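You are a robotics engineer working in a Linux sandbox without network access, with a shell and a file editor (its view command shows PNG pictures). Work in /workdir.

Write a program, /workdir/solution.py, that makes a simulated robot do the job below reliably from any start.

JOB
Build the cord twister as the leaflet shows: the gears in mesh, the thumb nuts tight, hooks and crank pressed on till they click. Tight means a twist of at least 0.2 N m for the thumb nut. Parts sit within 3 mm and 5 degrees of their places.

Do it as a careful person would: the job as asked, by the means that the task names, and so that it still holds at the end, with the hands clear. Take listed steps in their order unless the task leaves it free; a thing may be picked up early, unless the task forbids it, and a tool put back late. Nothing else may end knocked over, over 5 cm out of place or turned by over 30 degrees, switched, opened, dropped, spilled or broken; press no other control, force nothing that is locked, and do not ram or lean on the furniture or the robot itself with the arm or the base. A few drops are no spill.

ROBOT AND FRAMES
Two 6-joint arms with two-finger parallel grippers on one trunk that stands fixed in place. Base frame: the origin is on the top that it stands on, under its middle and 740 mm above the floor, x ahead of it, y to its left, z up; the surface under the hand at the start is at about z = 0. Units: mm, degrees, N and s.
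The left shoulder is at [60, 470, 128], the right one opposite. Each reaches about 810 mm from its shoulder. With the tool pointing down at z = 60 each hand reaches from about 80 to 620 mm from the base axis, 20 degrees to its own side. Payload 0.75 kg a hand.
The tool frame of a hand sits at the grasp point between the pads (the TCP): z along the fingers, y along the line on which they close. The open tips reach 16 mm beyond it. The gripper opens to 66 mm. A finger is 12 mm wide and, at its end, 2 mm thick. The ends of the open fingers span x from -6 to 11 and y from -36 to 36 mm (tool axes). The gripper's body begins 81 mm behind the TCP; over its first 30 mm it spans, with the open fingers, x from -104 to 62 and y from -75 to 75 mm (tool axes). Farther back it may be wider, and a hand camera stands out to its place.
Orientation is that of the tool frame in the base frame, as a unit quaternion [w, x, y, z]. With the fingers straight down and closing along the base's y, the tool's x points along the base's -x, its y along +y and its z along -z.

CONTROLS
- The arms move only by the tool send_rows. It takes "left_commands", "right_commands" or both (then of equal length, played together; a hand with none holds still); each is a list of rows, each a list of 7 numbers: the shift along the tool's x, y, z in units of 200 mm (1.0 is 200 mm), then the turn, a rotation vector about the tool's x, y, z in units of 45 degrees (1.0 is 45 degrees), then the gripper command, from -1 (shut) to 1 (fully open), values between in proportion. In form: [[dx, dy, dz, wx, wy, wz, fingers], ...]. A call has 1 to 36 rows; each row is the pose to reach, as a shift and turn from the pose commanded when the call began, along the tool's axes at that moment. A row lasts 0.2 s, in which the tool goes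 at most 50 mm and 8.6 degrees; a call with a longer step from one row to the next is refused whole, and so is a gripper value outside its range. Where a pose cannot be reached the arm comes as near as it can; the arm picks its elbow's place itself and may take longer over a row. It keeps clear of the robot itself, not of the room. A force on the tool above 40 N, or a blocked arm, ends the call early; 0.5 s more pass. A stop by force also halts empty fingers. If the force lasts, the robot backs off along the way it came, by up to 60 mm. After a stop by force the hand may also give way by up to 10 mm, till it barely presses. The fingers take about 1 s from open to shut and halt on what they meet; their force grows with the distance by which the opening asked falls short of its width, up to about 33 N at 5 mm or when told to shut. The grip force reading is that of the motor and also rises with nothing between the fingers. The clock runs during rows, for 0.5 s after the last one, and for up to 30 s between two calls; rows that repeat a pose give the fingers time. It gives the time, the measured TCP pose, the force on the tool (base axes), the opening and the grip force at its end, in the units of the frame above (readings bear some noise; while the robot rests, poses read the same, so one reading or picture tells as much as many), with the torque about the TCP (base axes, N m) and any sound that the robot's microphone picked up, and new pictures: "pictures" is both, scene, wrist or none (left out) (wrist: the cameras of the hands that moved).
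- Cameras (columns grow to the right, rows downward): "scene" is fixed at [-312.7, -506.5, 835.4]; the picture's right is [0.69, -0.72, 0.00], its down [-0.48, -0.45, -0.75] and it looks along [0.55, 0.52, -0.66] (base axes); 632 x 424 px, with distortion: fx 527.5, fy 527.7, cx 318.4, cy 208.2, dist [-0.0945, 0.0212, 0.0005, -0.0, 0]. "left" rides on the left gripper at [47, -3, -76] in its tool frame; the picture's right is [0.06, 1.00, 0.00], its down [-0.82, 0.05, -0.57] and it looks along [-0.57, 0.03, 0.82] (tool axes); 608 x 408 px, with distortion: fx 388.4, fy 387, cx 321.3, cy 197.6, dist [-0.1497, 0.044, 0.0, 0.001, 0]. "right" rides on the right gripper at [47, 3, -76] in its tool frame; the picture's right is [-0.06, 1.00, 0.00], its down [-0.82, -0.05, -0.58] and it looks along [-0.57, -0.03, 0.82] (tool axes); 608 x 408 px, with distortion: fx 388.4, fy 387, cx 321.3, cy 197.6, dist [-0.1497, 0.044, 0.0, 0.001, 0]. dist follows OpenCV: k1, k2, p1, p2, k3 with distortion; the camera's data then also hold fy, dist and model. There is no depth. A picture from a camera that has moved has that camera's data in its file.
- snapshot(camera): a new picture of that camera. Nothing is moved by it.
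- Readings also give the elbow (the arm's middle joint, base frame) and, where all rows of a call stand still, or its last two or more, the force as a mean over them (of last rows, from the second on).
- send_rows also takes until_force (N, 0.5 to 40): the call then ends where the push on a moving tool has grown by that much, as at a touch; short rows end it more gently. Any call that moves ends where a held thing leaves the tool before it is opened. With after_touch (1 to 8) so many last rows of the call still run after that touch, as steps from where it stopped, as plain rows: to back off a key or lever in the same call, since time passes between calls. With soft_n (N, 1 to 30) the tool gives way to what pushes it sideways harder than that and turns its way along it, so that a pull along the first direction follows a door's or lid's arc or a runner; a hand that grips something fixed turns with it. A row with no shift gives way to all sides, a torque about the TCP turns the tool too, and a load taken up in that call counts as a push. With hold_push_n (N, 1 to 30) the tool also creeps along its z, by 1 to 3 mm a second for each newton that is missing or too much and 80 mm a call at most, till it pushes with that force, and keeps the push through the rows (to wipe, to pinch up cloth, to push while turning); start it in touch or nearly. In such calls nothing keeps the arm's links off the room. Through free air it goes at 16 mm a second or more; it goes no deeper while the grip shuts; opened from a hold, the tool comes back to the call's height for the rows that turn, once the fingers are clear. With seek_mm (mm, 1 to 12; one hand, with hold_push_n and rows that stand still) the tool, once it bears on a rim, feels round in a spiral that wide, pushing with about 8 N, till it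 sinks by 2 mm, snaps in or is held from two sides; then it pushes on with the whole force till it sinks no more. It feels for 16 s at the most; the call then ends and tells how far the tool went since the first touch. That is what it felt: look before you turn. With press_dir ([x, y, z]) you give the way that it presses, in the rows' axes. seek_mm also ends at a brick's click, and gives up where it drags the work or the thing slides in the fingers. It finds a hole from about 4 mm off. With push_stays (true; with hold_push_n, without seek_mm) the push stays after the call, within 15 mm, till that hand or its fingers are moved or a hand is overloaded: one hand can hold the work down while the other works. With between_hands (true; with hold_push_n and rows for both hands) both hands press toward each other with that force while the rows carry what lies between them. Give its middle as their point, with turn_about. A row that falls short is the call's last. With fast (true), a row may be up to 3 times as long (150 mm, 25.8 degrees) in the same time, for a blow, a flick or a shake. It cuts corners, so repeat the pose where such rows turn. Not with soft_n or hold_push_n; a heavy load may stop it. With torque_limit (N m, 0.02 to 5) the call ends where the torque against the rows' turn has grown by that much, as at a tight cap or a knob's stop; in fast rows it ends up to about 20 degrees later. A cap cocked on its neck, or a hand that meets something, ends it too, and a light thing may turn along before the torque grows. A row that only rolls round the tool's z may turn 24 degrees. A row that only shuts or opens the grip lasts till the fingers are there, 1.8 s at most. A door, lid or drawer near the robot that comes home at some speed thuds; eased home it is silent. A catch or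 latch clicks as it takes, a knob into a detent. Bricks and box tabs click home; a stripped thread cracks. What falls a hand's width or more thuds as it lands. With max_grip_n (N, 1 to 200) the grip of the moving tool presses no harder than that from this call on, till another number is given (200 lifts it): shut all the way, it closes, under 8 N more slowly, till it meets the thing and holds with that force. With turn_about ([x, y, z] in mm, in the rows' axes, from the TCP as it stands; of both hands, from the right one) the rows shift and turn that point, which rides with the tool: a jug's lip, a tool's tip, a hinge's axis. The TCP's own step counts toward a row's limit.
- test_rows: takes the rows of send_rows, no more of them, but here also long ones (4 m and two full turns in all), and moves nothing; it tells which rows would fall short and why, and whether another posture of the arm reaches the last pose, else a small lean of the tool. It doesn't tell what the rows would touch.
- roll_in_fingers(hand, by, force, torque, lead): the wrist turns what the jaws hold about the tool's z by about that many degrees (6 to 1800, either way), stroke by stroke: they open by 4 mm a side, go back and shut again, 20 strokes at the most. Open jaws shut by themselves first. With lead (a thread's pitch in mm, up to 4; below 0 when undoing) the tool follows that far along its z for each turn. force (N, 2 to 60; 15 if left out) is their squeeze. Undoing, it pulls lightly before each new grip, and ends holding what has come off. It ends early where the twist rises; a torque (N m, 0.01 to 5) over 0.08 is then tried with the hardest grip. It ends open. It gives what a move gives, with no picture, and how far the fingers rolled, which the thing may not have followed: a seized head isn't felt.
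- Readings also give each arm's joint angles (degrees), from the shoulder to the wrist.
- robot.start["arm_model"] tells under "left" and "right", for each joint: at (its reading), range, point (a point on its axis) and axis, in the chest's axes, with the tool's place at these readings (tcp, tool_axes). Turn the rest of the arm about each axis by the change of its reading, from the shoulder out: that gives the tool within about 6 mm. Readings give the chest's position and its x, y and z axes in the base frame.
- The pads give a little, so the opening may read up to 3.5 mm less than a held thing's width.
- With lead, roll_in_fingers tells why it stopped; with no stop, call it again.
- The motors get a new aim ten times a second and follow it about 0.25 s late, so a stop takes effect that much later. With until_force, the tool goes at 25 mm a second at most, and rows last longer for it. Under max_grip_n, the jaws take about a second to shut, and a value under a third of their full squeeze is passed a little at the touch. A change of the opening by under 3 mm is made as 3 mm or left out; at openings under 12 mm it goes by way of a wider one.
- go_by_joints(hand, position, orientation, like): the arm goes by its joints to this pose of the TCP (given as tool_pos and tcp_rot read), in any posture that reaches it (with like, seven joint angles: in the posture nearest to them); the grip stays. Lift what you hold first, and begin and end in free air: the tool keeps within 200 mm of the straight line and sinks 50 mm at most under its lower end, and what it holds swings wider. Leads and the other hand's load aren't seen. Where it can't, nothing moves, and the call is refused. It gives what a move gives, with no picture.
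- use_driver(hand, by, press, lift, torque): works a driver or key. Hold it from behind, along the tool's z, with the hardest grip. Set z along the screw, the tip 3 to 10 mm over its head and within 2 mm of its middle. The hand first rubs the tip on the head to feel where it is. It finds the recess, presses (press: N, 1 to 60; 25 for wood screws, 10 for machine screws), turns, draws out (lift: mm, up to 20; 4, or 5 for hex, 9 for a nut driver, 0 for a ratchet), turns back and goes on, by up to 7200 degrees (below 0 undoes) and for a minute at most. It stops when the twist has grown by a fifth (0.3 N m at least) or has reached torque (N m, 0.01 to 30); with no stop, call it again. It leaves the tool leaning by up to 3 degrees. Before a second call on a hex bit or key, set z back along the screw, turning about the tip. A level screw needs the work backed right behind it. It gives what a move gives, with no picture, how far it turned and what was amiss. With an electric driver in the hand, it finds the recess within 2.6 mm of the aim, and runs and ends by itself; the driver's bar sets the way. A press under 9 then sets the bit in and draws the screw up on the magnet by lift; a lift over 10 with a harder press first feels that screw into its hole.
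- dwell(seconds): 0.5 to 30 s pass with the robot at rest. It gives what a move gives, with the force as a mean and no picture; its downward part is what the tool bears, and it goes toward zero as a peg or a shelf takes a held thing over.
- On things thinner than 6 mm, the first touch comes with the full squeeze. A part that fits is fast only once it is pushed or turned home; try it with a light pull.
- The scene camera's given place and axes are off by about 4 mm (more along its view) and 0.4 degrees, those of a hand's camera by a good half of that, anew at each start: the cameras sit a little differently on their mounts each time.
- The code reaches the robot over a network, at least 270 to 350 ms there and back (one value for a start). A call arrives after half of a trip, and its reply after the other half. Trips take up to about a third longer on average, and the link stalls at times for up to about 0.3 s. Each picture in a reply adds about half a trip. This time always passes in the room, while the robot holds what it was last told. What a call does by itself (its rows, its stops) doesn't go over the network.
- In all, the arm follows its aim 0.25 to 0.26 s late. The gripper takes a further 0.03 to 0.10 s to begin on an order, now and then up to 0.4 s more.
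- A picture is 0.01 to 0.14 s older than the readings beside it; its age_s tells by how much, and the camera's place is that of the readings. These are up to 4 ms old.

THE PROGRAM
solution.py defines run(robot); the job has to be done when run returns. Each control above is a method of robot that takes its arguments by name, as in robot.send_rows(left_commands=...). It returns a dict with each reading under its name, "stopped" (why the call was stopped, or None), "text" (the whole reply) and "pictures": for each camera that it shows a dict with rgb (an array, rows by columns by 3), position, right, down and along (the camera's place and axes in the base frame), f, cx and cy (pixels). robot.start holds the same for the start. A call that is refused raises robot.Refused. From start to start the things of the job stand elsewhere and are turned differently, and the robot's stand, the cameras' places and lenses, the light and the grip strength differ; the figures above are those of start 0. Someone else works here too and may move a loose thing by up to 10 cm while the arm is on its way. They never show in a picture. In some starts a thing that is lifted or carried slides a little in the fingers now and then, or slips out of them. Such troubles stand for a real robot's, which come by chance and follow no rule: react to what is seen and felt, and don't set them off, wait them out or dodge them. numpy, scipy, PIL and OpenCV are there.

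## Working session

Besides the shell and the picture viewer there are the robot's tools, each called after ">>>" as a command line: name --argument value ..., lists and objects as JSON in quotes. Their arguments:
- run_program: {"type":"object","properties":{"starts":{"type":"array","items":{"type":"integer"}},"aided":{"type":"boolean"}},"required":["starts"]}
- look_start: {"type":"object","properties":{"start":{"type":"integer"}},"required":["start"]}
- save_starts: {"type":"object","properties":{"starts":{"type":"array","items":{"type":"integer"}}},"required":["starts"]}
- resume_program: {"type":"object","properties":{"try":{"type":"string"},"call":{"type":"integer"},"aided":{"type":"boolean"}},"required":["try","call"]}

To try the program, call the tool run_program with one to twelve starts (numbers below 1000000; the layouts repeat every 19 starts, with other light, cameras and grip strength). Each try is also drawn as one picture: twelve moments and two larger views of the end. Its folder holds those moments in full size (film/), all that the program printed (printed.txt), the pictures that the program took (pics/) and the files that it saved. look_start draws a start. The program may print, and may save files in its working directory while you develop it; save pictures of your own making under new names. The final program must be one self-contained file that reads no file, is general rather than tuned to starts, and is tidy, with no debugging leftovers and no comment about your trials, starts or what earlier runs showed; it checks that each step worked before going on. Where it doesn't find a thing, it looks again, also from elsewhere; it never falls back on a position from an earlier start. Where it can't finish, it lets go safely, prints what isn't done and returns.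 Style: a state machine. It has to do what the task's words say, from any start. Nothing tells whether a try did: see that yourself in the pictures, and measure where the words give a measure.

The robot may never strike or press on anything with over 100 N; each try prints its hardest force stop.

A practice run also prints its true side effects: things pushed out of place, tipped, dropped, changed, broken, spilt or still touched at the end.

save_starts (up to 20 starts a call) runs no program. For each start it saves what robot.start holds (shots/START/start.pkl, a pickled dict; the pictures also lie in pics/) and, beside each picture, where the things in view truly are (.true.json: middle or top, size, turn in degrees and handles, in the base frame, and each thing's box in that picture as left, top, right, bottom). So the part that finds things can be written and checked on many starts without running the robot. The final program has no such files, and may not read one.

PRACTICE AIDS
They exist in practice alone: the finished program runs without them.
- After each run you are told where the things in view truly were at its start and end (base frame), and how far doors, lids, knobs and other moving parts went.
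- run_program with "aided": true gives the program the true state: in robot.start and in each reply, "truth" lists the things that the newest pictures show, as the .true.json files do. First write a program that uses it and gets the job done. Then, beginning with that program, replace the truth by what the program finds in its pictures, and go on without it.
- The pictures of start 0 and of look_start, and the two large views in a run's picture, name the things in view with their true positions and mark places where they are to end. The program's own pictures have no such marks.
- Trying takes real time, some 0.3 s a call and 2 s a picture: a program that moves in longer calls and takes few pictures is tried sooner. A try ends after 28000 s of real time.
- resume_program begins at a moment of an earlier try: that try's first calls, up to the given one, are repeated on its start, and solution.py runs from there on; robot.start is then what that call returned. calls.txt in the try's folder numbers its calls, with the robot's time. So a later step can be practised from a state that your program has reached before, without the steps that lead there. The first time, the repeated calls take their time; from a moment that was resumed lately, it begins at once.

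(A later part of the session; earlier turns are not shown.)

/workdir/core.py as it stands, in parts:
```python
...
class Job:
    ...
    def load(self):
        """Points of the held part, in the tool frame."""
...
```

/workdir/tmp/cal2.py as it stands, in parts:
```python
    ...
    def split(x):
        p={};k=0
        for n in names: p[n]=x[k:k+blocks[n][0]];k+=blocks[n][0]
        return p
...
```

>>> run_program --starts '[154,155,156,157,158,159,160,161,162,163,164,167]'

```text
start 154: the program ran to its end; ended at 1764 s after 739 calls; force stops 0; side effects: none; picture: runs/045_start154/film.png
truly, at the start (base frame, mm): twister base middle [317.0, 149.0, 29.0], turned -107.0 degrees; middle gear middle [363.0, 489.0, 11.0], turned -108.0 degrees; crank gear middle [40.0, 275.0, 21.0], turned 130.0 degrees; small gear middle [201.0, 469.0, 21.0], turned 76.0 degrees; spacer sleeve middle [191.0, 191.0, 13.0], turned 152.0 degrees; small gear middle [167.0, 133.0, 21.0], turned -96.0 degrees; spacer sleeve middle [385.0, 301.0, 13.0], turned 134.0 degrees; small gear middle [283.0, 421.0, 21.0], turned -56.0 degrees; spacer sleeve middle [120.0, 231.0, 13.0], turned -177.0 degrees; cover plate middle [157.0, -194.0, 13.0], turned 178.0 degrees; thumb nut middle [94.0, 60.0, 7.0], turned -64.0 degrees; cord hook middle [447.0, 49.0, 8.0], turned -130.0 degrees; thumb nut middle [166.0, 240.0, 7.0], turned -139.0 degrees; cord hook middle [246.0, -11.0, 8.0], turned -158.0 degrees; thumb nut middle [259.0, 313.0, 7.0], turned 50.0 degrees; cord hook middle [355.0, -13.0, 9.0], turned 50.0 degrees
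truly, at the end (base frame, mm): twister base middle [317.0, 150.0, 29.0], turned -107.0 degrees; middle gear middle [309.0, 126.0, 24.0], turned -167.0 degrees; crank gear middle [327.0, 183.0, 34.0], turned 171.0 degrees; small gear middle [354.0, 136.0, 34.0], turned 28.0 degrees; spacer sleeve middle [350.0, 79.0, 24.0], turned 161.0 degrees; small gear middle [278.0, 159.0, 34.0], turned -62.0 degrees; spacer sleeve middle [343.0, 234.0, 24.0], turned 114.0 degrees; small gear middle [296.0, 82.0, 34.0], turned -92.0 degrees; spacer sleeve middle [250.0, 109.0, 24.0], turned -165.0 degrees; cover plate middle [319.0, 156.0, 49.0], turned -107.0 degrees; thumb nut middle [250.0, 109.0, 48.0], turned 171.0 degrees; cord hook middle [296.0, 82.0, 67.0], turned 104.0 degrees; thumb nut middle [350.0, 79.0, 48.0], turned -161.0 degrees; cord hook middle [354.0, 135.0, 67.0], turned -91.0 degrees; thumb nut middle [342.0, 234.0, 48.0], turned 20.0 degrees; cord hook middle [278.0, 159.0, 67.0], turned -156.0 degrees
Step 12, insert: the nut does not go on
Step 18, put_down: the hook has turned in the fingers
The cord twister is built.

start 155: the program ran to its end; ended at 1798 s after 736 calls; force stops 0; side effects: none; picture: runs/045_start155/film.png
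truly, at the start (base frame, mm): twister base middle [272.0, 140.0, 29.0], turned -85.0 degrees; middle gear middle [222.0, 508.0, 11.0], turned -104.0 degrees; crank gear middle [211.0, 410.0, 21.0], turned 64.0 degrees; small gear middle [461.0, 243.0, 21.0], turned 106.0 degrees; spacer sleeve middle [454.0, 6.0, 13.0], turned -75.0 degrees; small gear middle [409.0, 539.0, 21.0], turned -161.0 degrees; spacer sleeve middle [282.0, 404.0, 13.0], turned -16.0 degrees; small gear middle [449.0, 306.0, 21.0], turned 15.0 degrees; spacer sleeve middle [396.0, 320.0, 13.0], turned 67.0 degrees; cover plate middle [194.0, -160.0, 13.0], turned 61.0 degrees; thumb nut middle [286.0, 354.0, 7.0], turned -171.0 degrees; cord hook middle [410.0, -144.0, 6.0], turned 2.0 degrees; thumb nut middle [387.0, 255.0, 7.0], turned 79.0 degrees; cord hook middle [428.0, 66.0, 8.0], turned -159.0 degrees; thumb nut middle [122.0, 27.0, 7.0], turned -167.0 degrees; cord hook middle [452.0, 149.0, 8.0], turned 34.0 degrees
truly, at the end (base frame, mm): twister base middle [272.0, 141.0, 29.0], turned -85.0 degrees; middle gear middle [274.0, 116.0, 24.0], turned -175.0 degrees; crank gear middle [269.0, 176.0, 34.0], turned 13.0 degrees; small gear middle [311.0, 142.0, 34.0], turned -159.0 degrees; spacer sleeve middle [225.0, 78.0, 24.0], turned -96.0 degrees; small gear middle [233.0, 134.0, 34.0], turned 111.0 degrees; spacer sleeve middle [263.0, 228.0, 24.0], turned -56.0 degrees; small gear middle [278.0, 71.0, 34.0], turned 20.0 degrees; spacer sleeve middle [328.0, 88.0, 24.0], turned 43.0 degrees; cover plate middle [271.0, 148.0, 49.0], turned -85.0 degrees; thumb nut middle [264.0, 228.0, 48.0], turned 155.0 degrees; cord hook middle [233.0, 134.0, 67.0], turned -55.0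 degrees; thumb nut middle [329.0, 88.0, 48.0], turned 0.0 degrees; cord hook middle [310.0, 141.0, 67.0], turned -144.0 degrees; thumb nut middle [225.0, 78.0, 48.0], turned 163.0 degrees; cord hook middle [278.0, 71.0, 67.0], turned 109.0 degrees
Step 2, locate: the crank gear is not where it was
Step 11, grasp: stopped in row 5 (left hand): the held thing left the tool; the commanded pose is now the measured one
The cord twister is built.

start 156: the program ran to its end; ended at 1720 s after 717 calls; force stops 0; side effects: none; picture: runs/045_start156/film.png
truly, at the start (base frame, mm): twister base middle [335.0, 126.0, 29.0], turned -90.0 degrees; middle gear middle [229.0, 328.0, 11.0], turned -178.0 degrees; crank gear middle [473.0, 423.0, 21.0], turned 99.0 degrees; small gear middle [247.0, 473.0, 21.0], turned -166.0 degrees; spacer sleeve middle [370.0, 272.0, 13.0], turned -10.0 degrees; small gear middle [323.0, 510.0, 21.0], turned -133.0 degrees; spacer sleeve middle [295.0, 400.0, 13.0], turned -7.0 degrees; small gear middle [141.0, 133.0, 21.0], turned 128.0 degrees; spacer sleeve middle [162.0, 198.0, 13.0], turned 58.0 degrees; cover plate middle [139.0, -72.0, 13.0], turned 87.0 degrees; thumb nut middle [221.0, 99.0, 7.0], turned -115.0 degrees; cord hook middle [299.0, -53.0, 8.0], turned -120.0 degrees; thumb nut middle [131.0, 245.0, 7.0], turned -135.0 degrees; cord hook middle [523.0, -109.0, 8.0], turned 158.0 degrees; thumb nut middle [83.0, 327.0, 7.0], turned 164.0 degrees; cord hook middle [306.0, -104.0, 8.0], turned -176.0 degrees
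truly, at the end (base frame, mm): twister base middle [335.0, 126.0, 29.0], turned -90.0 degrees; middle gear middle [335.0, 101.0, 24.0], turned 180.0 degrees; crank gear middle [335.0, 161.0, 34.0], turned 23.0 degrees; small gear middle [335.0, 56.0, 34.0], turned 134.0 degrees; spacer sleeve middle [387.0, 69.0, 24.0], turned -22.0 degrees; small gear middle [374.0, 124.0, 34.0], turned 165.0 degrees; spacer sleeve middle [334.0, 214.0, 24.0], turned -36.0 degrees; small gear middle [295.0, 123.0, 34.0], turned 135.0 degrees; spacer sleeve middle [283.0, 69.0, 24.0], turned 74.0 degrees; cover plate middle [335.0, 133.0, 49.0], turned -90.0 degrees; thumb nut middle [283.0, 68.0, 48.0], turned -147.0 degrees; cord hook middle [335.0, 56.0, 67.0], turned 90.0 degrees; thumb nut middle [335.0, 214.0, 48.0], turned -135.0 degrees; cord hook middle [295.0, 123.0, 67.0], turned -104.0 degrees; thumb nut middle [387.0, 68.0, 48.0], turned 94.0 degrees; cord hook middle [374.0, 124.0, 67.0], turned 89.0 degrees
Step 7, grasp: the sleeve is not where it was
Step 11, insert: the nut does not go on
Step 18, put_down: the hook has turned in the fingers
The cord twister is built.

start 157: the program ran to its end; ended at 2597 s after 917 calls; force stops 1, the hardest at 52 N; side effects: none; picture: runs/045_start157/film.png
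truly, at the start (base frame, mm): twister base middle [299.0, 150.0, 29.0], turned -87.0 degrees; middle gear middle [247.0, 372.0, 11.0], turned -152.0 degrees; crank gear middle [359.0, 456.0, 21.0], turned -45.0 degrees; small gear middle [477.0, 381.0, 21.0], turned 63.0 degrees; spacer sleeve middle [412.0, 144.0, 13.0], turned -71.0 degrees; small gear middle [374.0, 305.0, 21.0], turned 48.0 degrees; spacer sleeve middle [132.0, 325.0, 13.0], turned -9.0 degrees; small gear middle [441.0, 317.0, 21.0], turned -32.0 degrees; spacer sleeve middle [420.0, 251.0, 13.0], turned -36.0 degrees; cover plate middle [200.0, -146.0, 13.0], turned -159.0 degrees; thumb nut middle [461.0, 248.0, 7.0], turned -89.0 degrees; cord hook middle [467.0, 177.0, 8.0], turned -31.0 degrees; thumb nut middle [72.0, 220.0, 7.0], turned -76.0 degrees; cord hook middle [150.0, 240.0, 8.0], turned 3.0 degrees; thumb nut middle [450.0, 89.0, 7.0], turned 135.0 degrees; cord hook middle [140.0, 145.0, 8.0], turned 113.0 degrees
truly, at the end (base frame, mm): twister base middle [297.0, 151.0, 29.0], turned -86.0 degrees; middle gear middle [299.0, 126.0, 24.0], turned -176.0 degrees; crank gear middle [295.0, 186.0, 34.0], turned -94.0 degrees; small gear middle [259.0, 146.0, 34.0], turned -42.0 degrees; spacer sleeve middle [249.0, 90.0, 24.0], turned -90.0 degrees; small gear middle [302.0, 81.0, 34.0], turned 17.0 degrees; spacer sleeve middle [292.0, 239.0, 24.0], turned 10.0 degrees; small gear middle [336.0, 151.0, 34.0], turned 80.0 degrees; spacer sleeve middle [353.0, 97.0, 24.0], turned -22.0 degrees; cover plate middle [297.0, 158.0, 49.0], turned -86.0 degrees; thumb nut middle [291.0, 239.0, 48.0], turned -5.0 degrees; cord hook middle [258.0, 146.0, 67.0], turned -177.0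 degrees; thumb nut middle [353.0, 97.0, 48.0], turned -63.0 degrees; cord hook middle [302.0, 81.0, 67.0], turned 157.0 degrees; thumb nut middle [249.0, 90.0, 48.0], turned 123.0 degrees; cord hook middle [336.0, 151.0, 67.0], turned -132.0 degrees
Step 17, put_down: the hook has turned in the fingers
Step 18, plan: the hook cannot be taken
Step 18, plan: the hook cannot be taken
Step 18, plan: the hook cannot be taken
Step 18, grasp: stopped in row 2 (right hand): the force on the tool passed its limit at 52 N (the readings are from after the stop); the commanded pose is now the measured one
Step 18, plan: the hook cannot be taken
The cord twister is built.

start 158: the program ran to its end; ended at 1863 s after 771 calls; force stops 0; side effects: none; picture: runs/045_start158/film.png
truly, at the start (base frame, mm): twister base middle [318.0, 92.0, 29.0], turned -87.0 degrees; middle gear middle [132.0, 80.0, 11.0], turned 121.0 degrees; crank gear middle [143.0, 317.0, 21.0], turned 74.0 degrees; small gear middle [287.0, 407.0, 21.0], turned -151.0 degrees; spacer sleeve middle [261.0, 281.0, 13.0], turned -173.0 degrees; small gear middle [115.0, 237.0, 21.0], turned 110.0 degrees; spacer sleeve middle [320.0, 237.0, 13.0], turned 170.0 degrees; small gear middle [391.0, 410.0, 21.0], turned -26.0 degrees; spacer sleeve middle [449.0, 92.0, 13.0], turned 134.0 degrees; cover plate middle [208.0, -183.0, 13.0], turned 52.0 degrees; thumb nut middle [463.0, 220.0, 7.0], turned 50.0 degrees; cord hook middle [343.0, -270.0, 8.0], turned -137.0 degrees; thumb nut middle [425.0, 157.0, 7.0], turned -86.0 degrees; cord hook middle [462.0, 45.0, 8.0], turned -118.0 degrees; thumb nut middle [349.0, 320.0, 7.0], turned 12.0 degrees; cord hook middle [544.0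, -226.0, 8.0], turned -80.0 degrees
truly, at the end (base frame, mm): twister base middle [318.0, 92.0, 29.0], turned -87.0 degrees; middle gear middle [320.0, 67.0, 24.0], turned 138.0 degrees; crank gear middle [316.0, 127.0, 34.0], turned 87.0 degrees; small gear middle [322.0, 21.0, 34.0], turned 169.0 degrees; spacer sleeve middle [313.0, 180.0, 24.0], turned 179.0 degrees; small gear middle [279.0, 87.0, 34.0], turned 136.0 degrees; spacer sleeve middle [373.0, 36.0, 24.0], turned 160.0 degrees; small gear middle [358.0, 91.0, 34.0], turned -132.0 degrees; spacer sleeve middle [269.0, 31.0, 24.0], turned 133.0 degrees; cover plate middle [318.0, 98.0, 49.0], turned -87.0 degrees; thumb nut middle [373.0, 37.0, 48.0], turned 126.0 degrees; cord hook middle [358.0, 91.0, 67.0], turned 138.0 degrees; thumb nut middle [269.0, 31.0, 48.0], turned -175.0 degrees; cord hook middle [322.0, 21.0, 67.0], turned 125.0 degrees; thumb nut middle [314.0, 180.0, 48.0], turned -34.0 degrees; cord hook middle [279.0, 87.0, 67.0], turned 131.0 degrees
Step 16, locate: the hook cannot be looked at
Step 16, put_down: the hook has turned in the fingers
Step 16, put_down: the hook has turned in the fingers
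The cord twister is built.

start 159: the program ran to its end; ended at 1930 s after 772 calls; force stops 0; side effects: none; picture: runs/045_start159/film.png
truly, at the start (base frame, mm): twister base middle [311.0, 89.0, 29.0], turned -88.0 degrees; middle gear middle [285.0, 470.0, 11.0], turned 167.0 degrees; crank gear middle [162.0, 295.0, 21.0], turned -104.0 degrees; small gear middle [575.0, 339.0, 21.0], turned 120.0 degrees; spacer sleeve middle [259.0, 306.0, 13.0], turned 169.0 degrees; small gear middle [379.0, 305.0, 21.0], turned -110.0 degrees; spacer sleeve middle [476.0, 279.0, 13.0], turned -72.0 degrees; small gear middle [383.0, 245.0, 21.0], turned 166.0 degrees; spacer sleeve middle [467.0, 186.0, 13.0], turned 129.0 degrees; cover plate middle [193.0, -159.0, 13.0], turned 143.0 degrees; thumb nut middle [91.0, 200.0, 7.0], turned 84.0 degrees; cord hook middle [437.0, 97.0, 8.0], turned -54.0 degrees; thumb nut middle [310.0, 283.0, 7.0], turned -179.0 degrees; cord hook middle [503.0, -235.0, 8.0], turned 153.0 degrees; thumb nut middle [198.0, 13.0, 7.0], turned -123.0 degrees; cord hook middle [340.0, -286.0, 8.0], turned 159.0 degrees
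truly, at the end (base frame, mm): twister base middle [305.0, 96.0, 29.0], turned -88.0 degrees; middle gear middle [306.0, 71.0, 24.0], turned 123.0 degrees; crank gear middle [304.0, 131.0, 34.0], turned -96.0 degrees; small gear middle [266.0, 92.0, 34.0], turned 45.0 degrees; spacer sleeve middle [303.0, 183.0, 24.0], turned 142.0 degrees; small gear middle [307.0, 25.0, 34.0], turned -132.0 degrees; spacer sleeve middle [359.0, 40.0, 24.0], turned 97.0 degrees; small gear middle [344.0, 95.0, 34.0], turned -167.0 degrees; spacer sleeve middle [255.0, 37.0, 24.0], turned -110.0 degrees; cover plate middle [305.0, 102.0, 49.0], turned -88.0 degrees; thumb nut middle [359.0, 40.0, 48.0], turned 74.0 degrees; cord hook middle [307.0, 25.0, 67.0], turned -121.0 degrees; thumb nut middle [302.0, 184.0, 48.0], turned 119.0 degrees; cord hook middle [344.0, 95.0, 67.0], turned 176.0 degrees; thumb nut middle [255.0, 36.0, 48.0], turned -149.0 degrees; cord hook middle [266.0, 92.0, 67.0], turned -147.0 degrees
Step 1, locate: the middle gear is not where it was
Step 6, insert: the sleeve does not go on
Step 17, locate: the hook is not where it was
The cord twister is built.

start 160: the program ran to its end; ended at 1953 s after 831 calls; force stops 0; side effects: none; picture: runs/045_start160/film.png
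truly, at the start (base frame, mm): twister base middle [291.0, 143.0, 29.0], turned -87.0 degrees; middle gear middle [433.0, 100.0, 11.0], turned 91.0 degrees; crank gear middle [562.0, 411.0, 21.0], turned -55.0 degrees; small gear middle [281.0, 391.0, 21.0], turned 58.0 degrees; small gear middle [410.0, 431.0, 21.0], turned 123.0 degrees; spacer sleeve middle [462.0, 341.0, 13.0], turned 159.0 degrees; small gear middle [214.0, 489.0, 21.0], turned 162.0 degrees; spacer sleeve middle [214.0, 337.0, 13.0], turned 53.0 degrees; cover plate middle [272.0, -121.0, 13.0], turned -83.0 degrees; cord hook middle [416.0, 209.0, 8.0], turned -4.0 degrees; thumb nut middle [120.0, 114.0, 7.0], turned 123.0 degrees; cord hook middle [151.0, -10.0, 8.0], turned 90.0 degrees; thumb nut middle [175.0, 277.0, 7.0], turned 4.0 degrees; cord hook middle [76.0, -28.0, 8.0], turned 165.0 degrees; hand crank middle [445.0, -142.0, 11.0], turned -150.0 degrees; yellow bracelet middle [413.0, -405.0, 9.0], turned 7.0 degrees
truly, at the end (base frame, mm): twister base middle [291.0, 150.0, 29.0], turned -87.0 degrees; middle gear middle [292.0, 125.0, 24.0], turned 108.0 degrees; crank gear middle [289.0, 185.0, 34.0], turned -109.0 degrees; small gear middle [295.0, 80.0, 34.0], turned 17.0 degrees; spacer sleeve middle [345.0, 95.0, 24.0], turned 158.0 degrees; small gear middle [251.0, 145.0, 34.0], turned 78.0 degrees; spacer sleeve middle [242.0, 89.0, 24.0], turned 57.0 degrees; small gear middle [330.0, 150.0, 34.0], turned 170.0 degrees; spacer sleeve middle [286.0, 238.0, 24.0], turned 38.0 degrees; cover plate middle [290.0, 157.0, 49.0], turned -87.0 degrees; thumb nut middle [242.0, 89.0, 48.0], turned 73.0 degrees; cord hook middle [295.0, 80.0, 67.0], turned 90.0 degrees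; thumb nut middle [346.0, 95.0, 48.0], turned 131.0 degrees; cord hook middle [330.0, 149.0, 67.0], turned -102.0 degrees; thumb nut middle [286.0, 238.0, 48.0], turned -6.0 degrees; cord hook middle [251.0, 145.0, 67.0], turned -130.0 degrees
Step 7, insert: the sleeve does not go on
Step 7, insert: the sleeve does not go on
Step 7, insert: the sleeve does not go on
Step 19, press: the crank has not clicked
The cord twister is built.

start 161: the program ran to its end; ended at 1745 s after 718 calls; force stops 0; side effects: none; picture: runs/045_start161/film.png
truly, at the start (base frame, mm): twister base middle [297.0, 154.0, 29.0], turned -94.0 degrees; middle gear middle [434.0, 238.0, 11.0], turned 160.0 degrees; crank gear middle [77.0, 273.0, 21.0], turned -20.0 degrees; small gear middle [252.0, 378.0, 21.0], turned 152.0 degrees; spacer sleeve middle [326.0, 510.0, 13.0], turned 5.0 degrees; small gear middle [229.0, 456.0, 21.0], turned 10.0 degrees; spacer sleeve middle [336.0, 432.0, 13.0], turned 150.0 degrees; small gear middle [158.0, 279.0, 21.0], turned -170.0 degrees; spacer sleeve middle [291.0, 443.0, 13.0], turned 126.0 degrees; cover plate middle [261.0, -126.0, 13.0], turned -89.0 degrees; thumb nut middle [363.0, 351.0, 7.0], turned 88.0 degrees; cord hook middle [428.0, -192.0, 8.0], turned -127.0 degrees; thumb nut middle [102.0, -15.0, 7.0], turned -64.0 degrees; cord hook middle [421.0, -54.0, 16.0], turned -69.0 degrees; thumb nut middle [175.0, 81.0, 7.0], turned -57.0 degrees; cord hook middle [124.0, 116.0, 8.0], turned 24.0 degrees
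truly, at the end (base frame, mm): twister base middle [297.0, 154.0, 29.0], turned -94.0 degrees; middle gear middle [295.0, 129.0, 24.0], turned 176.0 degrees; crank gear middle [300.0, 190.0, 34.0], turned 3.0 degrees; small gear middle [292.0, 84.0, 34.0], turned 70.0 degrees; spacer sleeve middle [241.0, 101.0, 24.0], turned -89.0 degrees; small gear middle [258.0, 155.0, 34.0], turned -51.0 degrees; spacer sleeve middle [345.0, 92.0, 24.0], turned 105.0 degrees; small gear middle [336.0, 149.0, 34.0], turned -170.0 degrees; spacer sleeve middle [303.0, 242.0, 24.0], turned 73.0 degrees; cover plate middle [298.0, 161.0, 49.0], turned -94.0 degrees; thumb nut middle [303.0, 242.0, 48.0], turned 46.0 degrees; cord hook middle [258.0, 155.0, 67.0], turned 116.0 degrees; thumb nut middle [241.0, 100.0, 48.0], turned -126.0 degrees; cord hook middle [336.0, 149.0, 67.0], turned -109.0 degrees; thumb nut middle [344.0, 93.0, 48.0], turned -55.0 degrees; cord hook middle [292.0, 84.0, 67.0], turned -96.0 degrees
Step 9, insert: the cover does not go on
Step 16, put_down: the hook has turned in the fingers
The cord twister is built.

start 162: the program ran to its end; ended at 1913 s after 805 calls; force stops 0; side effects: none; picture: runs/045_start162/film.png
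truly, at the start (base frame, mm): twister base middle [301.0, 72.0, 29.0], turned 4.0 degrees; middle gear middle [345.0, 357.0, 11.0], turned 22.0 degrees; crank gear middle [243.0, 295.0, 21.0], turned -1.0 degrees; small gear middle [173.0, 241.0, 21.0], turned -161.0 degrees; spacer sleeve middle [463.0, -20.0, 13.0], turned -26.0 degrees; small gear middle [420.0, 264.0, 21.0], turned -14.0 degrees; spacer sleeve middle [476.0, 112.0, 13.0], turned -126.0 degrees; small gear middle [440.0, 343.0, 21.0], turned -159.0 degrees; spacer sleeve middle [404.0, 198.0, 13.0], turned -150.0 degrees; cover plate middle [234.0, -157.0, 13.0], turned -96.0 degrees; thumb nut middle [355.0, 249.0, 7.0], turned 34.0 degrees; cord hook middle [121.0, -25.0, 8.0], turned 174.0 degrees; thumb nut middle [108.0, 191.0, 7.0], turned 69.0 degrees; cord hook middle [351.0, -219.0, 8.0], turned 166.0 degrees; cord hook middle [523.0, -254.0, 8.0], turned 85.0 degrees; hand crank middle [476.0, -192.0, 9.0], turned -29.0 degrees
truly, at the end (base frame, mm): twister base middle [301.0, 72.0, 29.0], turned 4.0 degrees; middle gear middle [326.0, 74.0, 24.0], turned -10.0 degrees; crank gear middle [266.0, 70.0, 34.0], turned -20.0 degrees; small gear middle [371.0, 77.0, 34.0], turned -161.0 degrees; spacer sleeve middle [363.0, 24.0, 24.0], turned -7.0 degrees; small gear middle [301.0, 111.0, 34.0], turned -43.0 degrees; spacer sleeve middle [356.0, 128.0, 24.0], turned -52.0 degrees; small gear middle [307.0, 33.0, 34.0], turned 107.0 degrees; spacer sleeve middle [213.0, 67.0, 24.0], turned 169.0 degrees; cover plate middle [295.0, 72.0, 49.0], turned 4.0 degrees; thumb nut middle [214.0, 66.0, 48.0], turned -35.0 degrees; cord hook middle [371.0, 77.0, 67.0], turned -100.0 degrees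; thumb nut middle [356.0, 128.0, 48.0], turned 75.0 degrees; cord hook middle [301.0, 111.0, 67.0], turned -87.0 degrees; thumb nut middle [363.0, 25.0, 48.0], turned 178.0 degrees; cord hook middle [307.0, 33.0, 67.0], turned 77.0 degrees
Step 12, insert: the nut does not go on
The cord twister is built.

start 163: the program ran to its end; ended at 1836 s after 791 calls; force stops 0; side effects: none; picture: runs/045_start163/film.png
truly, at the start (base frame, mm): twister base middle [328.0, 152.0, 29.0], turned -88.0 degrees; middle gear middle [390.0, 491.0, 11.0], turned 131.0 degrees; crank gear middle [346.0, 383.0, 21.0], turned 31.0 degrees; small gear middle [185.0, 314.0, 21.0], turned 52.0 degrees; spacer sleeve middle [269.0, 392.0, 13.0], turned -126.0 degrees; small gear middle [103.0, 126.0, 21.0], turned -45.0 degrees; spacer sleeve middle [250.0, 537.0, 13.0], turned 45.0 degrees; small gear middle [448.0, 264.0, 21.0], turned -133.0 degrees; spacer sleeve middle [236.0, 335.0, 13.0], turned 46.0 degrees; cover plate middle [174.0, -183.0, 13.0], turned 167.0 degrees; thumb nut middle [434.0, 33.0, 7.0], turned 93.0 degrees; cord hook middle [178.0, 107.0, 8.0], turned -98.0 degrees; thumb nut middle [461.0, 90.0, 7.0], turned -50.0 degrees; cord hook middle [431.0, -152.0, 16.0], turned 130.0 degrees; hand crank middle [259.0, -41.0, 9.0], turned -112.0 degrees; peg board middle [419.0, -107.0, 13.0], turned -100.0 degrees
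truly, at the end (base frame, mm): twister base middle [319.0, 157.0, 29.0], turned -87.0 degrees; middle gear middle [321.0, 132.0, 24.0], turned 78.0 degrees; crank gear middle [318.0, 192.0, 34.0], turned 10.0 degrees; small gear middle [323.0, 87.0, 34.0], turned 51.0 degrees; spacer sleeve middle [374.0, 102.0, 24.0], turned -155.0 degrees; small gear middle [281.0, 152.0, 34.0], turned -12.0 degrees; spacer sleeve middle [270.0, 96.0, 24.0], turned -45.0 degrees; small gear middle [359.0, 157.0, 34.0], turned -102.0 degrees; spacer sleeve middle [314.0, 244.0, 24.0], turned 73.0 degrees; cover plate middle [319.0, 164.0, 49.0], turned -87.0 degrees; thumb nut middle [271.0, 96.0, 48.0], turned 57.0 degrees; cord hook middle [323.0, 87.0, 67.0], turned 100.0 degrees; thumb nut middle [375.0, 102.0, 48.0], turned -63.0 degrees; cord hook middle [359.0, 157.0, 67.0], turned 168.0 degrees; thumb nut middle [315.0, 245.0, 48.0], turned -172.0 degrees; cord hook middle [280.0, 153.0, 67.0], turned 155.0 degrees
Step 2, carry: stopped in row 5 (left hand): the held thing left the tool; the commanded pose is now the measured one
Step 6, locate: the sleeve is not where it was
Step 16, grasp: the hook is not where it was
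Step 17, put_down: the hook has turned in the fingers
The cord twister is built.

start 164: the program ran to its end; ended at 1904 s after 784 calls; force stops 0; side effects: none; picture: runs/045_start164/film.png
truly, at the start (base frame, mm): twister base middle [319.0, 141.0, 29.0], turned -86.0 degrees; middle gear middle [177.0, 189.0, 11.0], turned -89.0 degrees; crank gear middle [116.0, 314.0, 21.0], turned 75.0 degrees; small gear middle [206.0, 37.0, 21.0], turned 7.0 degrees; spacer sleeve middle [410.0, 449.0, 13.0], turned -133.0 degrees; small gear middle [210.0, 388.0, 21.0], turned -31.0 degrees; spacer sleeve middle [527.0, 432.0, 13.0], turned -125.0 degrees; small gear middle [371.0, 304.0, 21.0], turned 29.0 degrees; spacer sleeve middle [437.0, 225.0, 13.0], turned -53.0 degrees; cover plate middle [213.0, -152.0, 13.0], turned -6.0 degrees; thumb nut middle [452.0, 99.0, 7.0], turned 176.0 degrees; cord hook middle [312.0, 361.0, 8.0], turned 93.0 degrees; thumb nut middle [225.0, 323.0, 7.0], turned 145.0 degrees; cord hook middle [363.0, -159.0, 9.0], turned 68.0 degrees; thumb nut middle [77.0, 122.0, 7.0], turned -145.0 degrees; cord hook middle [302.0, -14.0, 8.0], turned 108.0 degrees
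truly, at the end (base frame, mm): twister base middle [314.0, 145.0, 29.0], turned -86.0 degrees; middle gear middle [316.0, 120.0, 24.0], turned -86.0 degrees; crank gear middle [312.0, 180.0, 34.0], turned 87.0 degrees; small gear middle [275.0, 140.0, 34.0], turned 21.0 degrees; spacer sleeve middle [308.0, 233.0, 24.0], turned 172.0 degrees; small gear middle [319.0, 75.0, 34.0], turned -40.0 degrees; spacer sleeve middle [266.0, 83.0, 24.0], turned 57.0 degrees; small gear middle [353.0, 145.0, 34.0], turned 19.0 degrees; spacer sleeve middle [369.0, 91.0, 24.0], turned -97.0 degrees; cover plate middle [313.0, 152.0, 49.0], turned -86.0 degrees; thumb nut middle [266.0, 84.0, 48.0], turned 156.0 degrees; cord hook middle [319.0, 74.0, 67.0], turned -129.0 degrees; thumb nut middle [308.0, 233.0, 48.0], turned 132.0 degrees; cord hook middle [276.0, 140.0, 67.0], turned 4.0 degrees; thumb nut middle [370.0, 91.0, 48.0], turned -160.0 degrees; cord hook middle [353.0, 145.0, 67.0], turned -84.0 degrees
Step 18, put_down: stopped in row 24 (right hand): the held thing left the tool; the commanded pose is now the measured one
Step 19, insert: the crank does not go on
The cord twister is built.

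start 167: the program ran to its end; ended at 1894 s after 807 calls; force stops 0; side effects: none; picture: runs/045_start167/film.png
truly, at the start (base frame, mm): twister base middle [277.0, 145.0, 29.0], turned -87.0 degrees; middle gear middle [282.0, 337.0, 11.0], turned -75.0 degrees; crank gear middle [346.0, 531.0, 21.0], turned -33.0 degrees; small gear middle [405.0, 359.0, 21.0], turned 30.0 degrees; spacer sleeve middle [93.0, 167.0, 13.0], turned -60.0 degrees; small gear middle [293.0, 417.0, 21.0], turned -74.0 degrees; spacer sleeve middle [386.0, 239.0, 13.0], turned 87.0 degrees; small gear middle [435.0, 192.0, 21.0], turned 31.0 degrees; spacer sleeve middle [171.0, 432.0, 13.0], turned -99.0 degrees; cover plate middle [196.0, -136.0, 13.0], turned -107.0 degrees; thumb nut middle [214.0, 515.0, 7.0], turned -121.0 degrees; cord hook middle [456.0, -95.0, 8.0], turned 120.0 degrees; thumb nut middle [172.0, 299.0, 7.0], turned -97.0 degrees; cord hook middle [383.0, -215.0, 8.0], turned 96.0 degrees; thumb nut middle [125.0, 116.0, 7.0], turned -137.0 degrees; cord hook middle [456.0, 102.0, 8.0], turned 74.0 degrees
truly, at the end (base frame, mm): twister base middle [272.0, 148.0, 29.0], turned -88.0 degrees; middle gear middle [273.0, 123.0, 24.0], turned -98.0 degrees; crank gear middle [271.0, 183.0, 34.0], turned -101.0 degrees; small gear middle [311.0, 147.0, 34.0], turned -55.0 degrees; spacer sleeve middle [222.0, 88.0, 24.0], turned -52.0 degrees; small gear middle [275.0, 77.0, 34.0], turned -114.0 degrees; spacer sleeve middle [325.0, 92.0, 24.0], turned 71.0 degrees; small gear middle [233.0, 144.0, 34.0], turned 37.0 degrees; spacer sleeve middle [269.0, 235.0, 24.0], turned -54.0 degrees; cover plate middle [272.0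, 154.0, 49.0], turned -88.0 degrees; thumb nut middle [326.0, 92.0, 48.0], turned 127.0 degrees; cord hook middle [312.0, 146.0, 67.0], turned -57.0 degrees; thumb nut middle [269.0, 236.0, 48.0], turned -110.0 degrees; cord hook middle [233.0, 144.0, 67.0], turned 62.0 degrees; thumb nut middle [222.0, 88.0, 48.0], turned -17.0 degrees; cord hook middle [275.0, 78.0, 67.0], turned 136.0 degrees
Step 4, locate: the small gear is not where it was
Step 6, insert: the sleeve does not go on
The cord twister is built.
```

```bash
cd /workdir; python3 - <<'EOF'
import glob,cv2,numpy as np,re
T=[]
for r in sorted(glob.glob('runs/045_*')):
    f=sorted(glob.glob(r+'/pics/*left.png'),key=lambda p:int(re.findall(r'(\d+)_left',p)[0]))[-1]
    im=cv2.imread(f)[::-1,::-1].copy();im=cv2.resize(im,(500,336));cv2.putText(im,r[-3:],(8,28),0,1,(0,0,255),2);T.append(im)
cv2.imwrite('tmp/a.png',np.vstack([np.hstack(T[i:i+3]) for i in range(0,12,3)]))
EOF
ls runs/045_start157; grep -n "stop" runs/045_start157/calls.txt | head
```

```text
calls.txt
film
film.png
pics
printed.txt
solution.py
```

View /workdir/tmp/a.png

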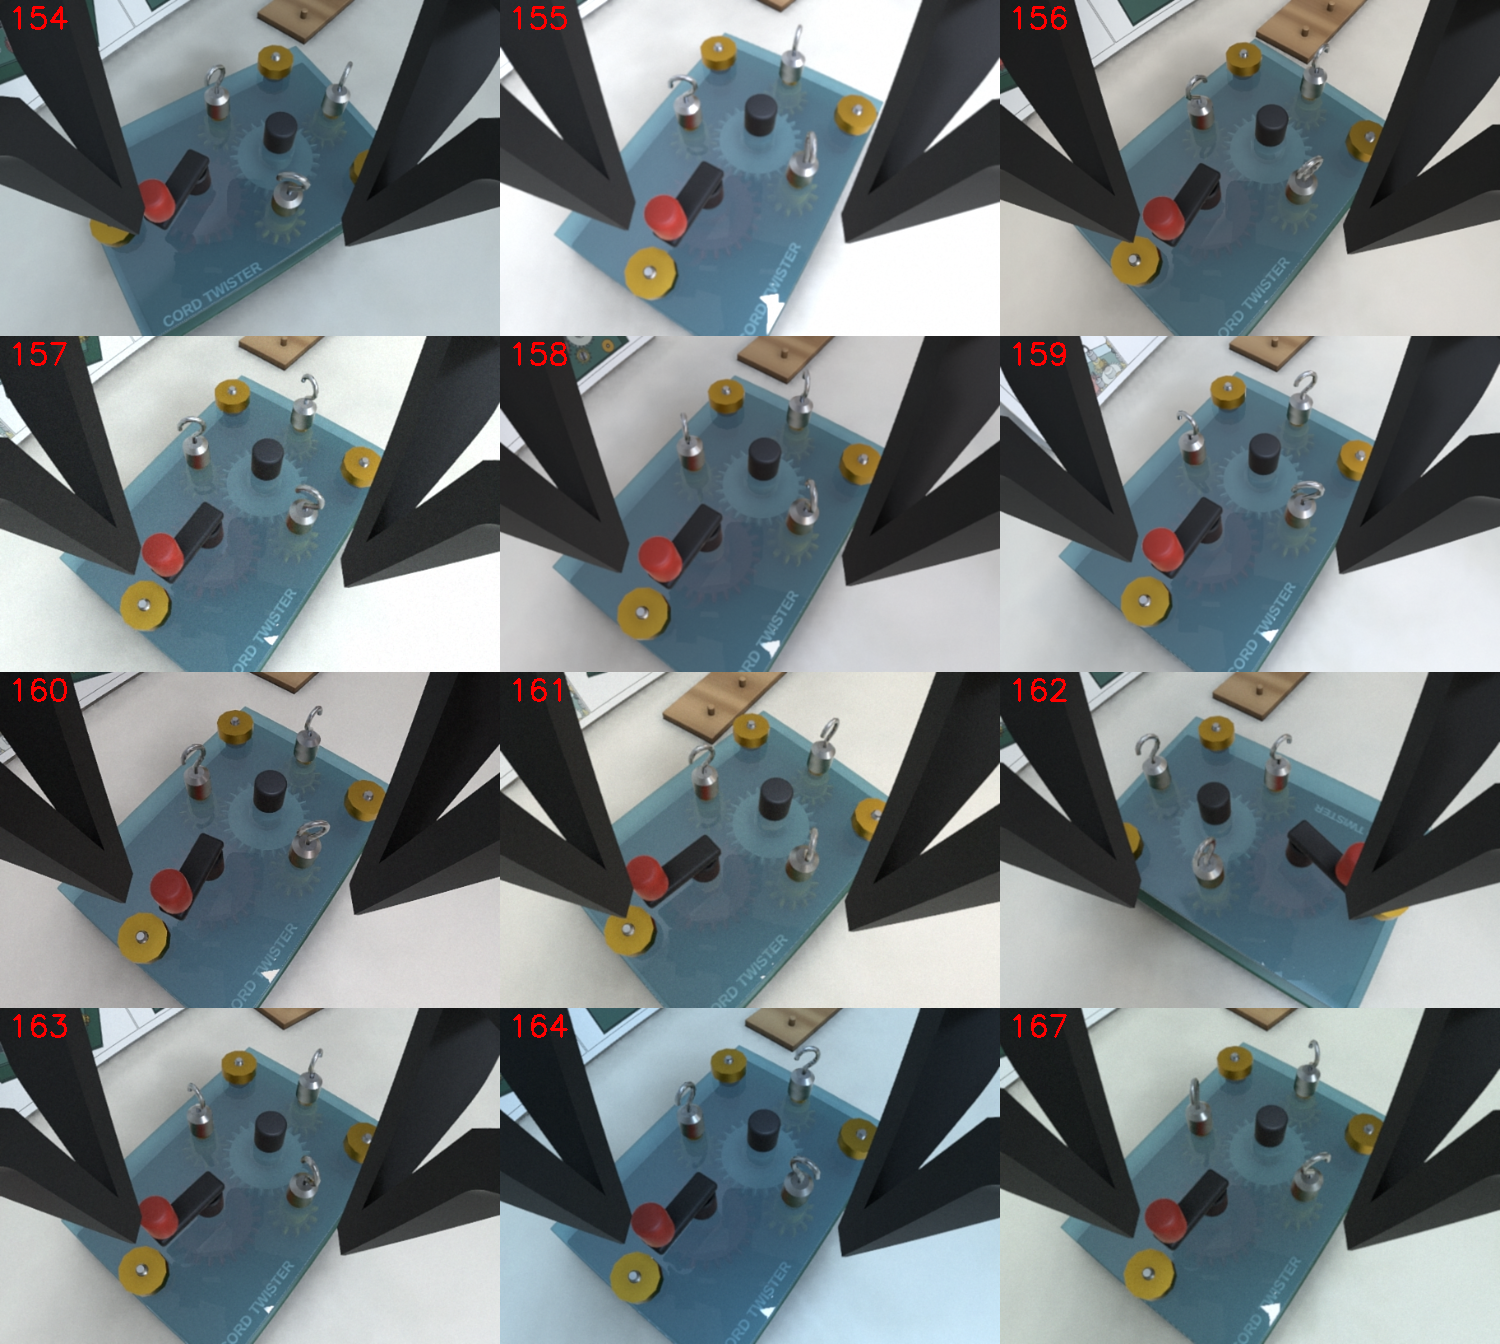

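View /workdir/runs/045_start157/film.png

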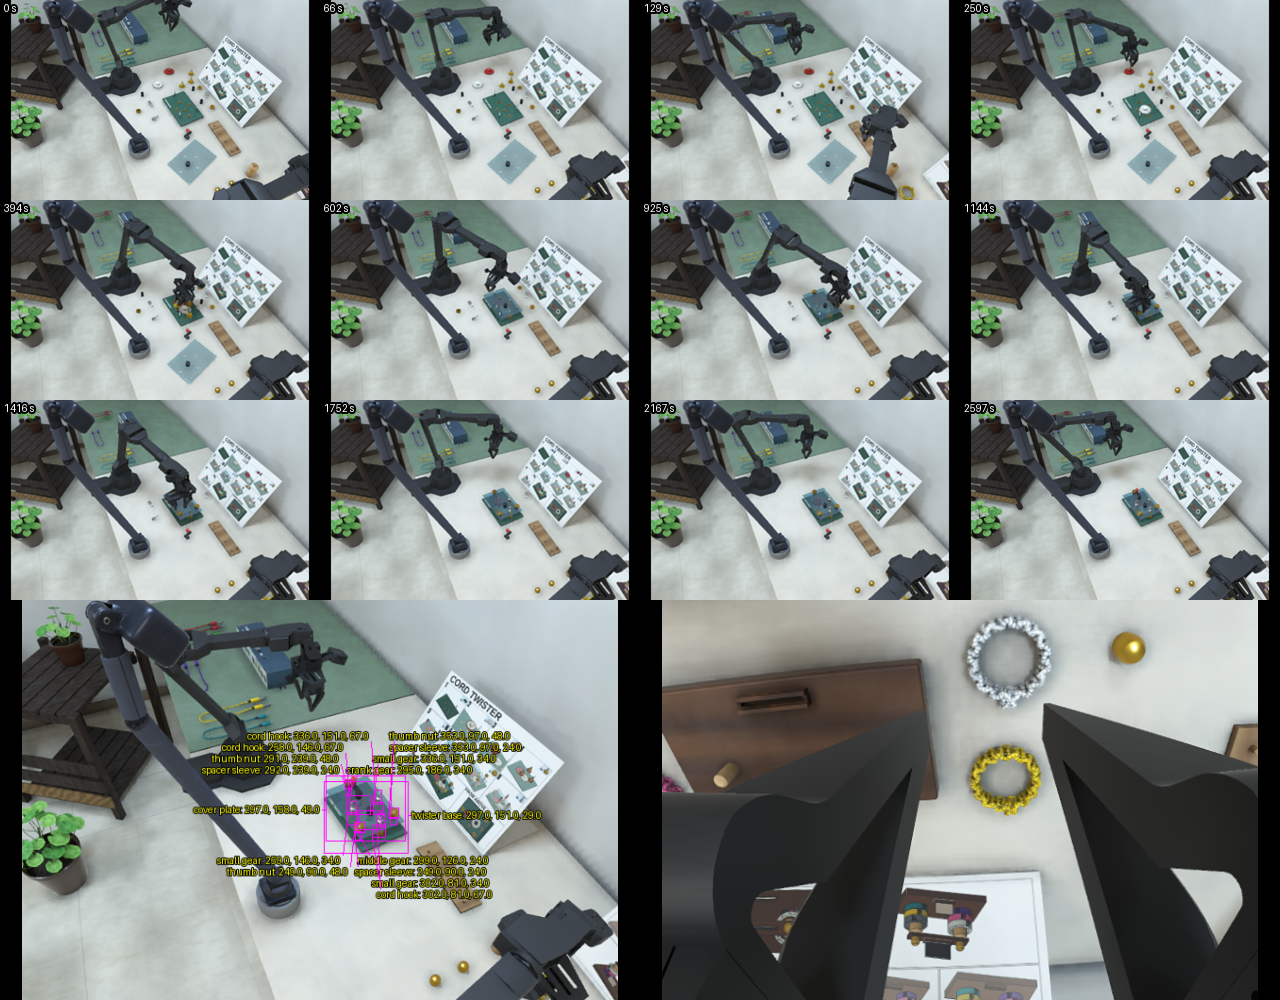

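```bash
cd /workdir; sed -n '1,3p' runs/045_start157/calls.txt | cut -c1-200; ls runs/045_start157/pics/*.png | sed 's/.*\///;s/.png//' | awk -F_ '$1>660' | tr '\n' ' '; echo; awk 'NR>720 && NR<860' runs/045_start157/calls.txt | cut -c1-60 | awk '{printf "%s | ", $0}' | cut -c1-3500; cat tmp/rp.py
```

```text
1 2.5 s send_rows
2 5.6 s send_rows
3 8.9 s send_rows
662_left 663_left 665_left 669_left 671_left 678_left 679_left 681_left 686_left 688_left 702_left 703_left 705_left 713_left 714_left 717_left 723_left 725_left 730_left 732_left 748_left 749_left 750_left 751_left 753_left 754_left 755_left 756_left 757_left 758_left 759_left 760_left 761_left 762_left 764_left 765_left 769_left 770_left 771_left 773_left 774_left 775_left 776_left 777_left 778_left 779_left 780_left 781_left 782_left 783_left 784_left 786_right 787_right 790_right 791_right 792_right 793_right 794_right 795_right 796_right 797_right 798_right 800_right 804_right 805_right 806_right 809_left 810_left 811_left 812_left 814_left 815_left 816_left 818_left 819_left 821_left 822_left 823_left 824_left 825_left 826_left 827_left 828_left 829_left 830_left 831_left 832_left 835_right 836_right 838_right 839_right 840_right 841_right 842_right 843_right 844_right 845_right 846_right 848_left 849_left 850_left 851_left 852_left 854_left 855_left 857_left 858_left 861_left 862_left 863_left 865_left 866_left 867_left 868_left 869_left 870_left 871_left 872_left 873_left 874_left 875_left 876_left 878_right 880_right 882_right 883_right 884_right 885_right 886_right 887_right 888_right 889_right 891_left 893_left 898_left 900_left 906_left 908_left 916_left 918_left 929_left 931_right 933_right 940_right 941_right 949_left 951_left 957_left 959_left 970_left 971_left 983_left 
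721 1814.5 s send_rows | 722 1821.2 s send_rows | 723 1825.2 s send_rows | 724 1830.5 s send_rows | 725 1837.1 s send_rows | 726 1840.3 s send_rows | 727 1843.2 s send_rows | 728 1851.5 s send_rows | 729 1853.5 s send_rows | 730 1856.5 s send_rows | 731 1861.8 s send_rows | 732 1865.3 s send_rows | 733 1870.0 s send_rows | 734 1872.9 s send_rows | 735 1876.1 s send_rows | 736 1879.5 s send_rows | 737 1913.2 s send_rows | 738 1915.2 s send_rows | 739 1916.5 s send_rows | 740 1918.8 s send_rows | 741 1920.0 s send_rows | 742 1921.7 s send_rows | 743 1925.8 s send_rows | 744 1929.9 s send_rows | 745 1936.4 s send_rows | 746 1951.2 s send_rows | 747 1953.5 s send_rows | 748 1956.7 s send_rows | 749 1959.6 s send_rows | 750 1962.5 s send_rows | 751 1970.7 s send_rows | 752 1972.8 s send_rows | 753 1975.5 s send_rows | 754 1978.5 s send_rows | 755 1986.8 s send_rows | 756 1992.7 s send_rows | 757 1995.8 s send_rows | 758 2003.9 s send_rows | 759 2006.4 s send_rows | 760 2010.1 s send_rows | 761 2013.7 s send_rows | 762 2017.2 s send_rows | 763 2020.1 s send_rows | 764 2023.2 s send_rows | 765 2029.3 s send_rows | 766 2033.5 s send_rows | 767 2039.8 s send_rows | 768 2046.5 s send_rows | 769 2050.6 s send_rows | 770 2055.9 s send_rows | 771 2060.4 s send_rows | 772 2063.1 s send_rows | 773 2066.1 s send_rows | 774 2074.2 s send_rows | 775 2076.3 s send_rows | 776 2079.2 s send_rows | 777 2084.5 s send_rows | 778 2088.0 s send_rows | 779 2092.7 s send_rows | 780 2095.2 s send_rows | 781 2098.1 s send_rows | 782 2102.6 s send_rows | 783 2106.1 s send_rows | 784 2132.8 s send_rows | 785 2136.2 s send_rows | 786 2140.2 s send_rows | 787 2146.7 s send_rows | 788 2163.8 s send_rows | 789 2166.8 s send_rows | 790 2169.9 s send_rows | 791 2172.9 s send_rows | 792 2181.0 s send_rows | 793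 2183.1 s send_rows | 794 2185.8 s send_rows | 795 2194.2 s send_rows | 796 2201.6 s send_rows | 797 2204.5 s send_rows | 798 2209.4 s send_rows | 799 2212.5 s send_rows | 800 2220.6 s send_rows | 801 2223.1 s send_rows | 802 2226.8 s send_rows | 803 2230.3 s send_rows | 804 2234.0 s send_rows | 805 2236.9 s send_rows | 806 2240.2 s send_rows | 807 2246.5 s send_rows | 808 2250.6 s send_rows | 809 2257.1 s send_rows | 810 2263.8 s send_rows | 811 2267.9 s send_rows | 812 2273.2 s send_rows | 813 2279.8 s send_rows | 814 2283.1 s send_rows | 815 2286.0 s send_rows | 816 2294.2 s send_rows | 817 2296.3 s send_rows | 818 2299.2 s send_rows | 819 2304.5 s send_rows | 820 2308.0 s send_rows | 821 2312.8 s send_rows | 822 2315.6 s send_rows | 823 2318.6 s send_rows | 824 2322.1 s send_rows | 825 2350.5 s send_rows | 826 2354.8 s send_rows | 827 2359.8 s send_rows | 828 2361.1 s send_rows | 829 2363.7 s send_rows | 830 2365.0 s send_rows | 831 2366.3 s send_rows | 832 2367.8 s send_rows | 833 2369.6 s send_rows | 834 2381.0 s send_rows | 835 2386.5 s send_rows | 836 2389.2 s send_rows | 837 2390.6 s send_rows | 838 2391.9 s send_rows | 839 2393.4 s send_rows | 840 2395.1 s send_rows | 841 2397.7 s send_rows | 842 2403.2 s send_rows | 843 2404.5 s send_rows | 844 2407.1 s send_rows | 845 2408.4 s send_rows | 846 2409.7 s send_rows | 847 2411.0 s send_rows | 848 2412.3 s send_rows | 849 2413.9 s send_rows | 850 2415.8 s send_rows | 851 2424.3 s send_rows | 852 2427.1 s send_rows | 853 2428.9 s send_rows | 854 2430.2 s send_rows | 855 2431.5 s send_rows | 856 2433.0 s send_rows | 857 2434.3 s send_rows | 858 2435.6 s send_rows | 859 2436.9 s send_rows | 
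"""offline replay of a final-build run from its pictures"""
from st import *
import json,pickle
from PIL import Image
class Replay:
    def __init__(s,run):
        s.run=run;n=int(run.split('start')[1]);s.start=reply(run,0) if os.path.exists(f'/workdir/runs/{run}/log.pkl') else pickle.load(open(f'/workdir/shots/{n}/start.pkl','rb'))
        s.job=Quiet(Fake(s.start))
        s.mount={a.side:inv(forward(a.side,a.joints))@camera_of(s.start['pictures'][a.side]) for a in (s.job.left,s.job.right)}
        s.files={}
        for f in glob.glob(f'/workdir/runs/{run}/pics/*.json'):
            c,side=f.split('/')[-1][:-5].split('_')
            if int(c): s.files[int(c)]=(side,f)
        s.calls=sorted(s.files)
    def shot(s,c,gap=66.0):
        side,f=s.files[c];p=json.load(open(f));p['rgb']=np.array(Image.open(f[:-4]+'png').convert('RGB'))
        a=getattr(s.job,side);a.joints=inverse(side,camera_of(p)@inv(s.mount[side]));a.gap=gap;sh=Shot(a,p);sh.call=c;return sh
    def shots(s,a,b): return [s.shot(c) for c in s.calls if a<=c<=b]
    def calibrate(s,shots):
        j=s.job;F=list(map(find_base,shots));j.base=levelled(max([f for f,sh in zip(F,shots) if f and sh.arm is j.left],key=lambda f:f.count).pose)
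        j.base=calibrate([j.left,j.right],[(sh,inv(sh.tool)@f.pose,f.evidence) for sh,f in zip(shots,F) if f and norm((f.pose-j.base)[:3,3])<60],j.base)
        for sh in shots: sh.refresh()
        j.leaflet=find_leaflet(shots,[x.moved(j.base) for x in BASE]);j.surveys=1
```

>>> save_starts --starts '[154,155,156,157,158,159,160,161,162,163,164,167]'

```text
shots/154: start.pkl, pics/000_scene.true.json, pics/000_right.true.json, pics/000_left.true.json
shots/155: start.pkl, pics/000_scene.true.json, pics/000_right.true.json, pics/000_left.true.json
shots/156: start.pkl, pics/000_scene.true.json, pics/000_right.true.json, pics/000_left.true.json
shots/157: start.pkl, pics/000_scene.true.json, pics/000_right.true.json, pics/000_left.true.json
shots/158: start.pkl, pics/000_scene.true.json, pics/000_right.true.json, pics/000_left.true.json
shots/159: start.pkl, pics/000_scene.true.json, pics/000_right.true.json, pics/000_left.true.json
shots/160: start.pkl, pics/000_scene.true.json, pics/000_right.true.json, pics/000_left.true.json
shots/161: start.pkl, pics/000_scene.true.json, pics/000_right.true.json, pics/000_left.true.json
shots/162: start.pkl, pics/000_scene.true.json, pics/000_right.true.json, pics/000_left.true.json
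shots/163: start.pkl, pics/000_scene.true.json, pics/000_right.true.json, pics/000_left.true.json
shots/164: start.pkl, pics/000_scene.true.json, pics/000_right.true.json, pics/000_left.true.json
shots/167: start.pkl, pics/000_scene.true.json, pics/000_right.true.json, pics/000_left.true.json
```

```bash
cd /workdir; cat > tmp/sh.py <<'EOF'
import sys,glob,cv2,numpy as np,json
run=glob.glob(f'/workdir/runs/{sys.argv[1]}')[0];T=[]
for c in sys.argv[2].split(','):
    f=glob.glob(f'{run}/pics/{int(c):03d}_*.png')[0]
    im=cv2.resize(cv2.imread(f)[::-1,::-1].copy(),(380,255));p=json.load(open(f[:-3]+'json'))
    cv2.putText(im,f'{c} {f.split("_")[-1][0]} '+str(np.int32(p['position']).tolist()),(4,18),0,0.55,(0,0,255),2);T.append(im)
while len(T)%4: T.append(T[0]*0)
cv2.imwrite('/workdir/tmp/a.png',np.vstack([np.hstack(T[i:i+4]) for i in range(0,len(T),4)]))
EOF
python3 tmp/sh.py 045_start157 748,749,750,751,753,754,755,756,800,804,805,806,809,810,811,812,814,815,816,818,819,821,822,823
```

```text
(no output)
```

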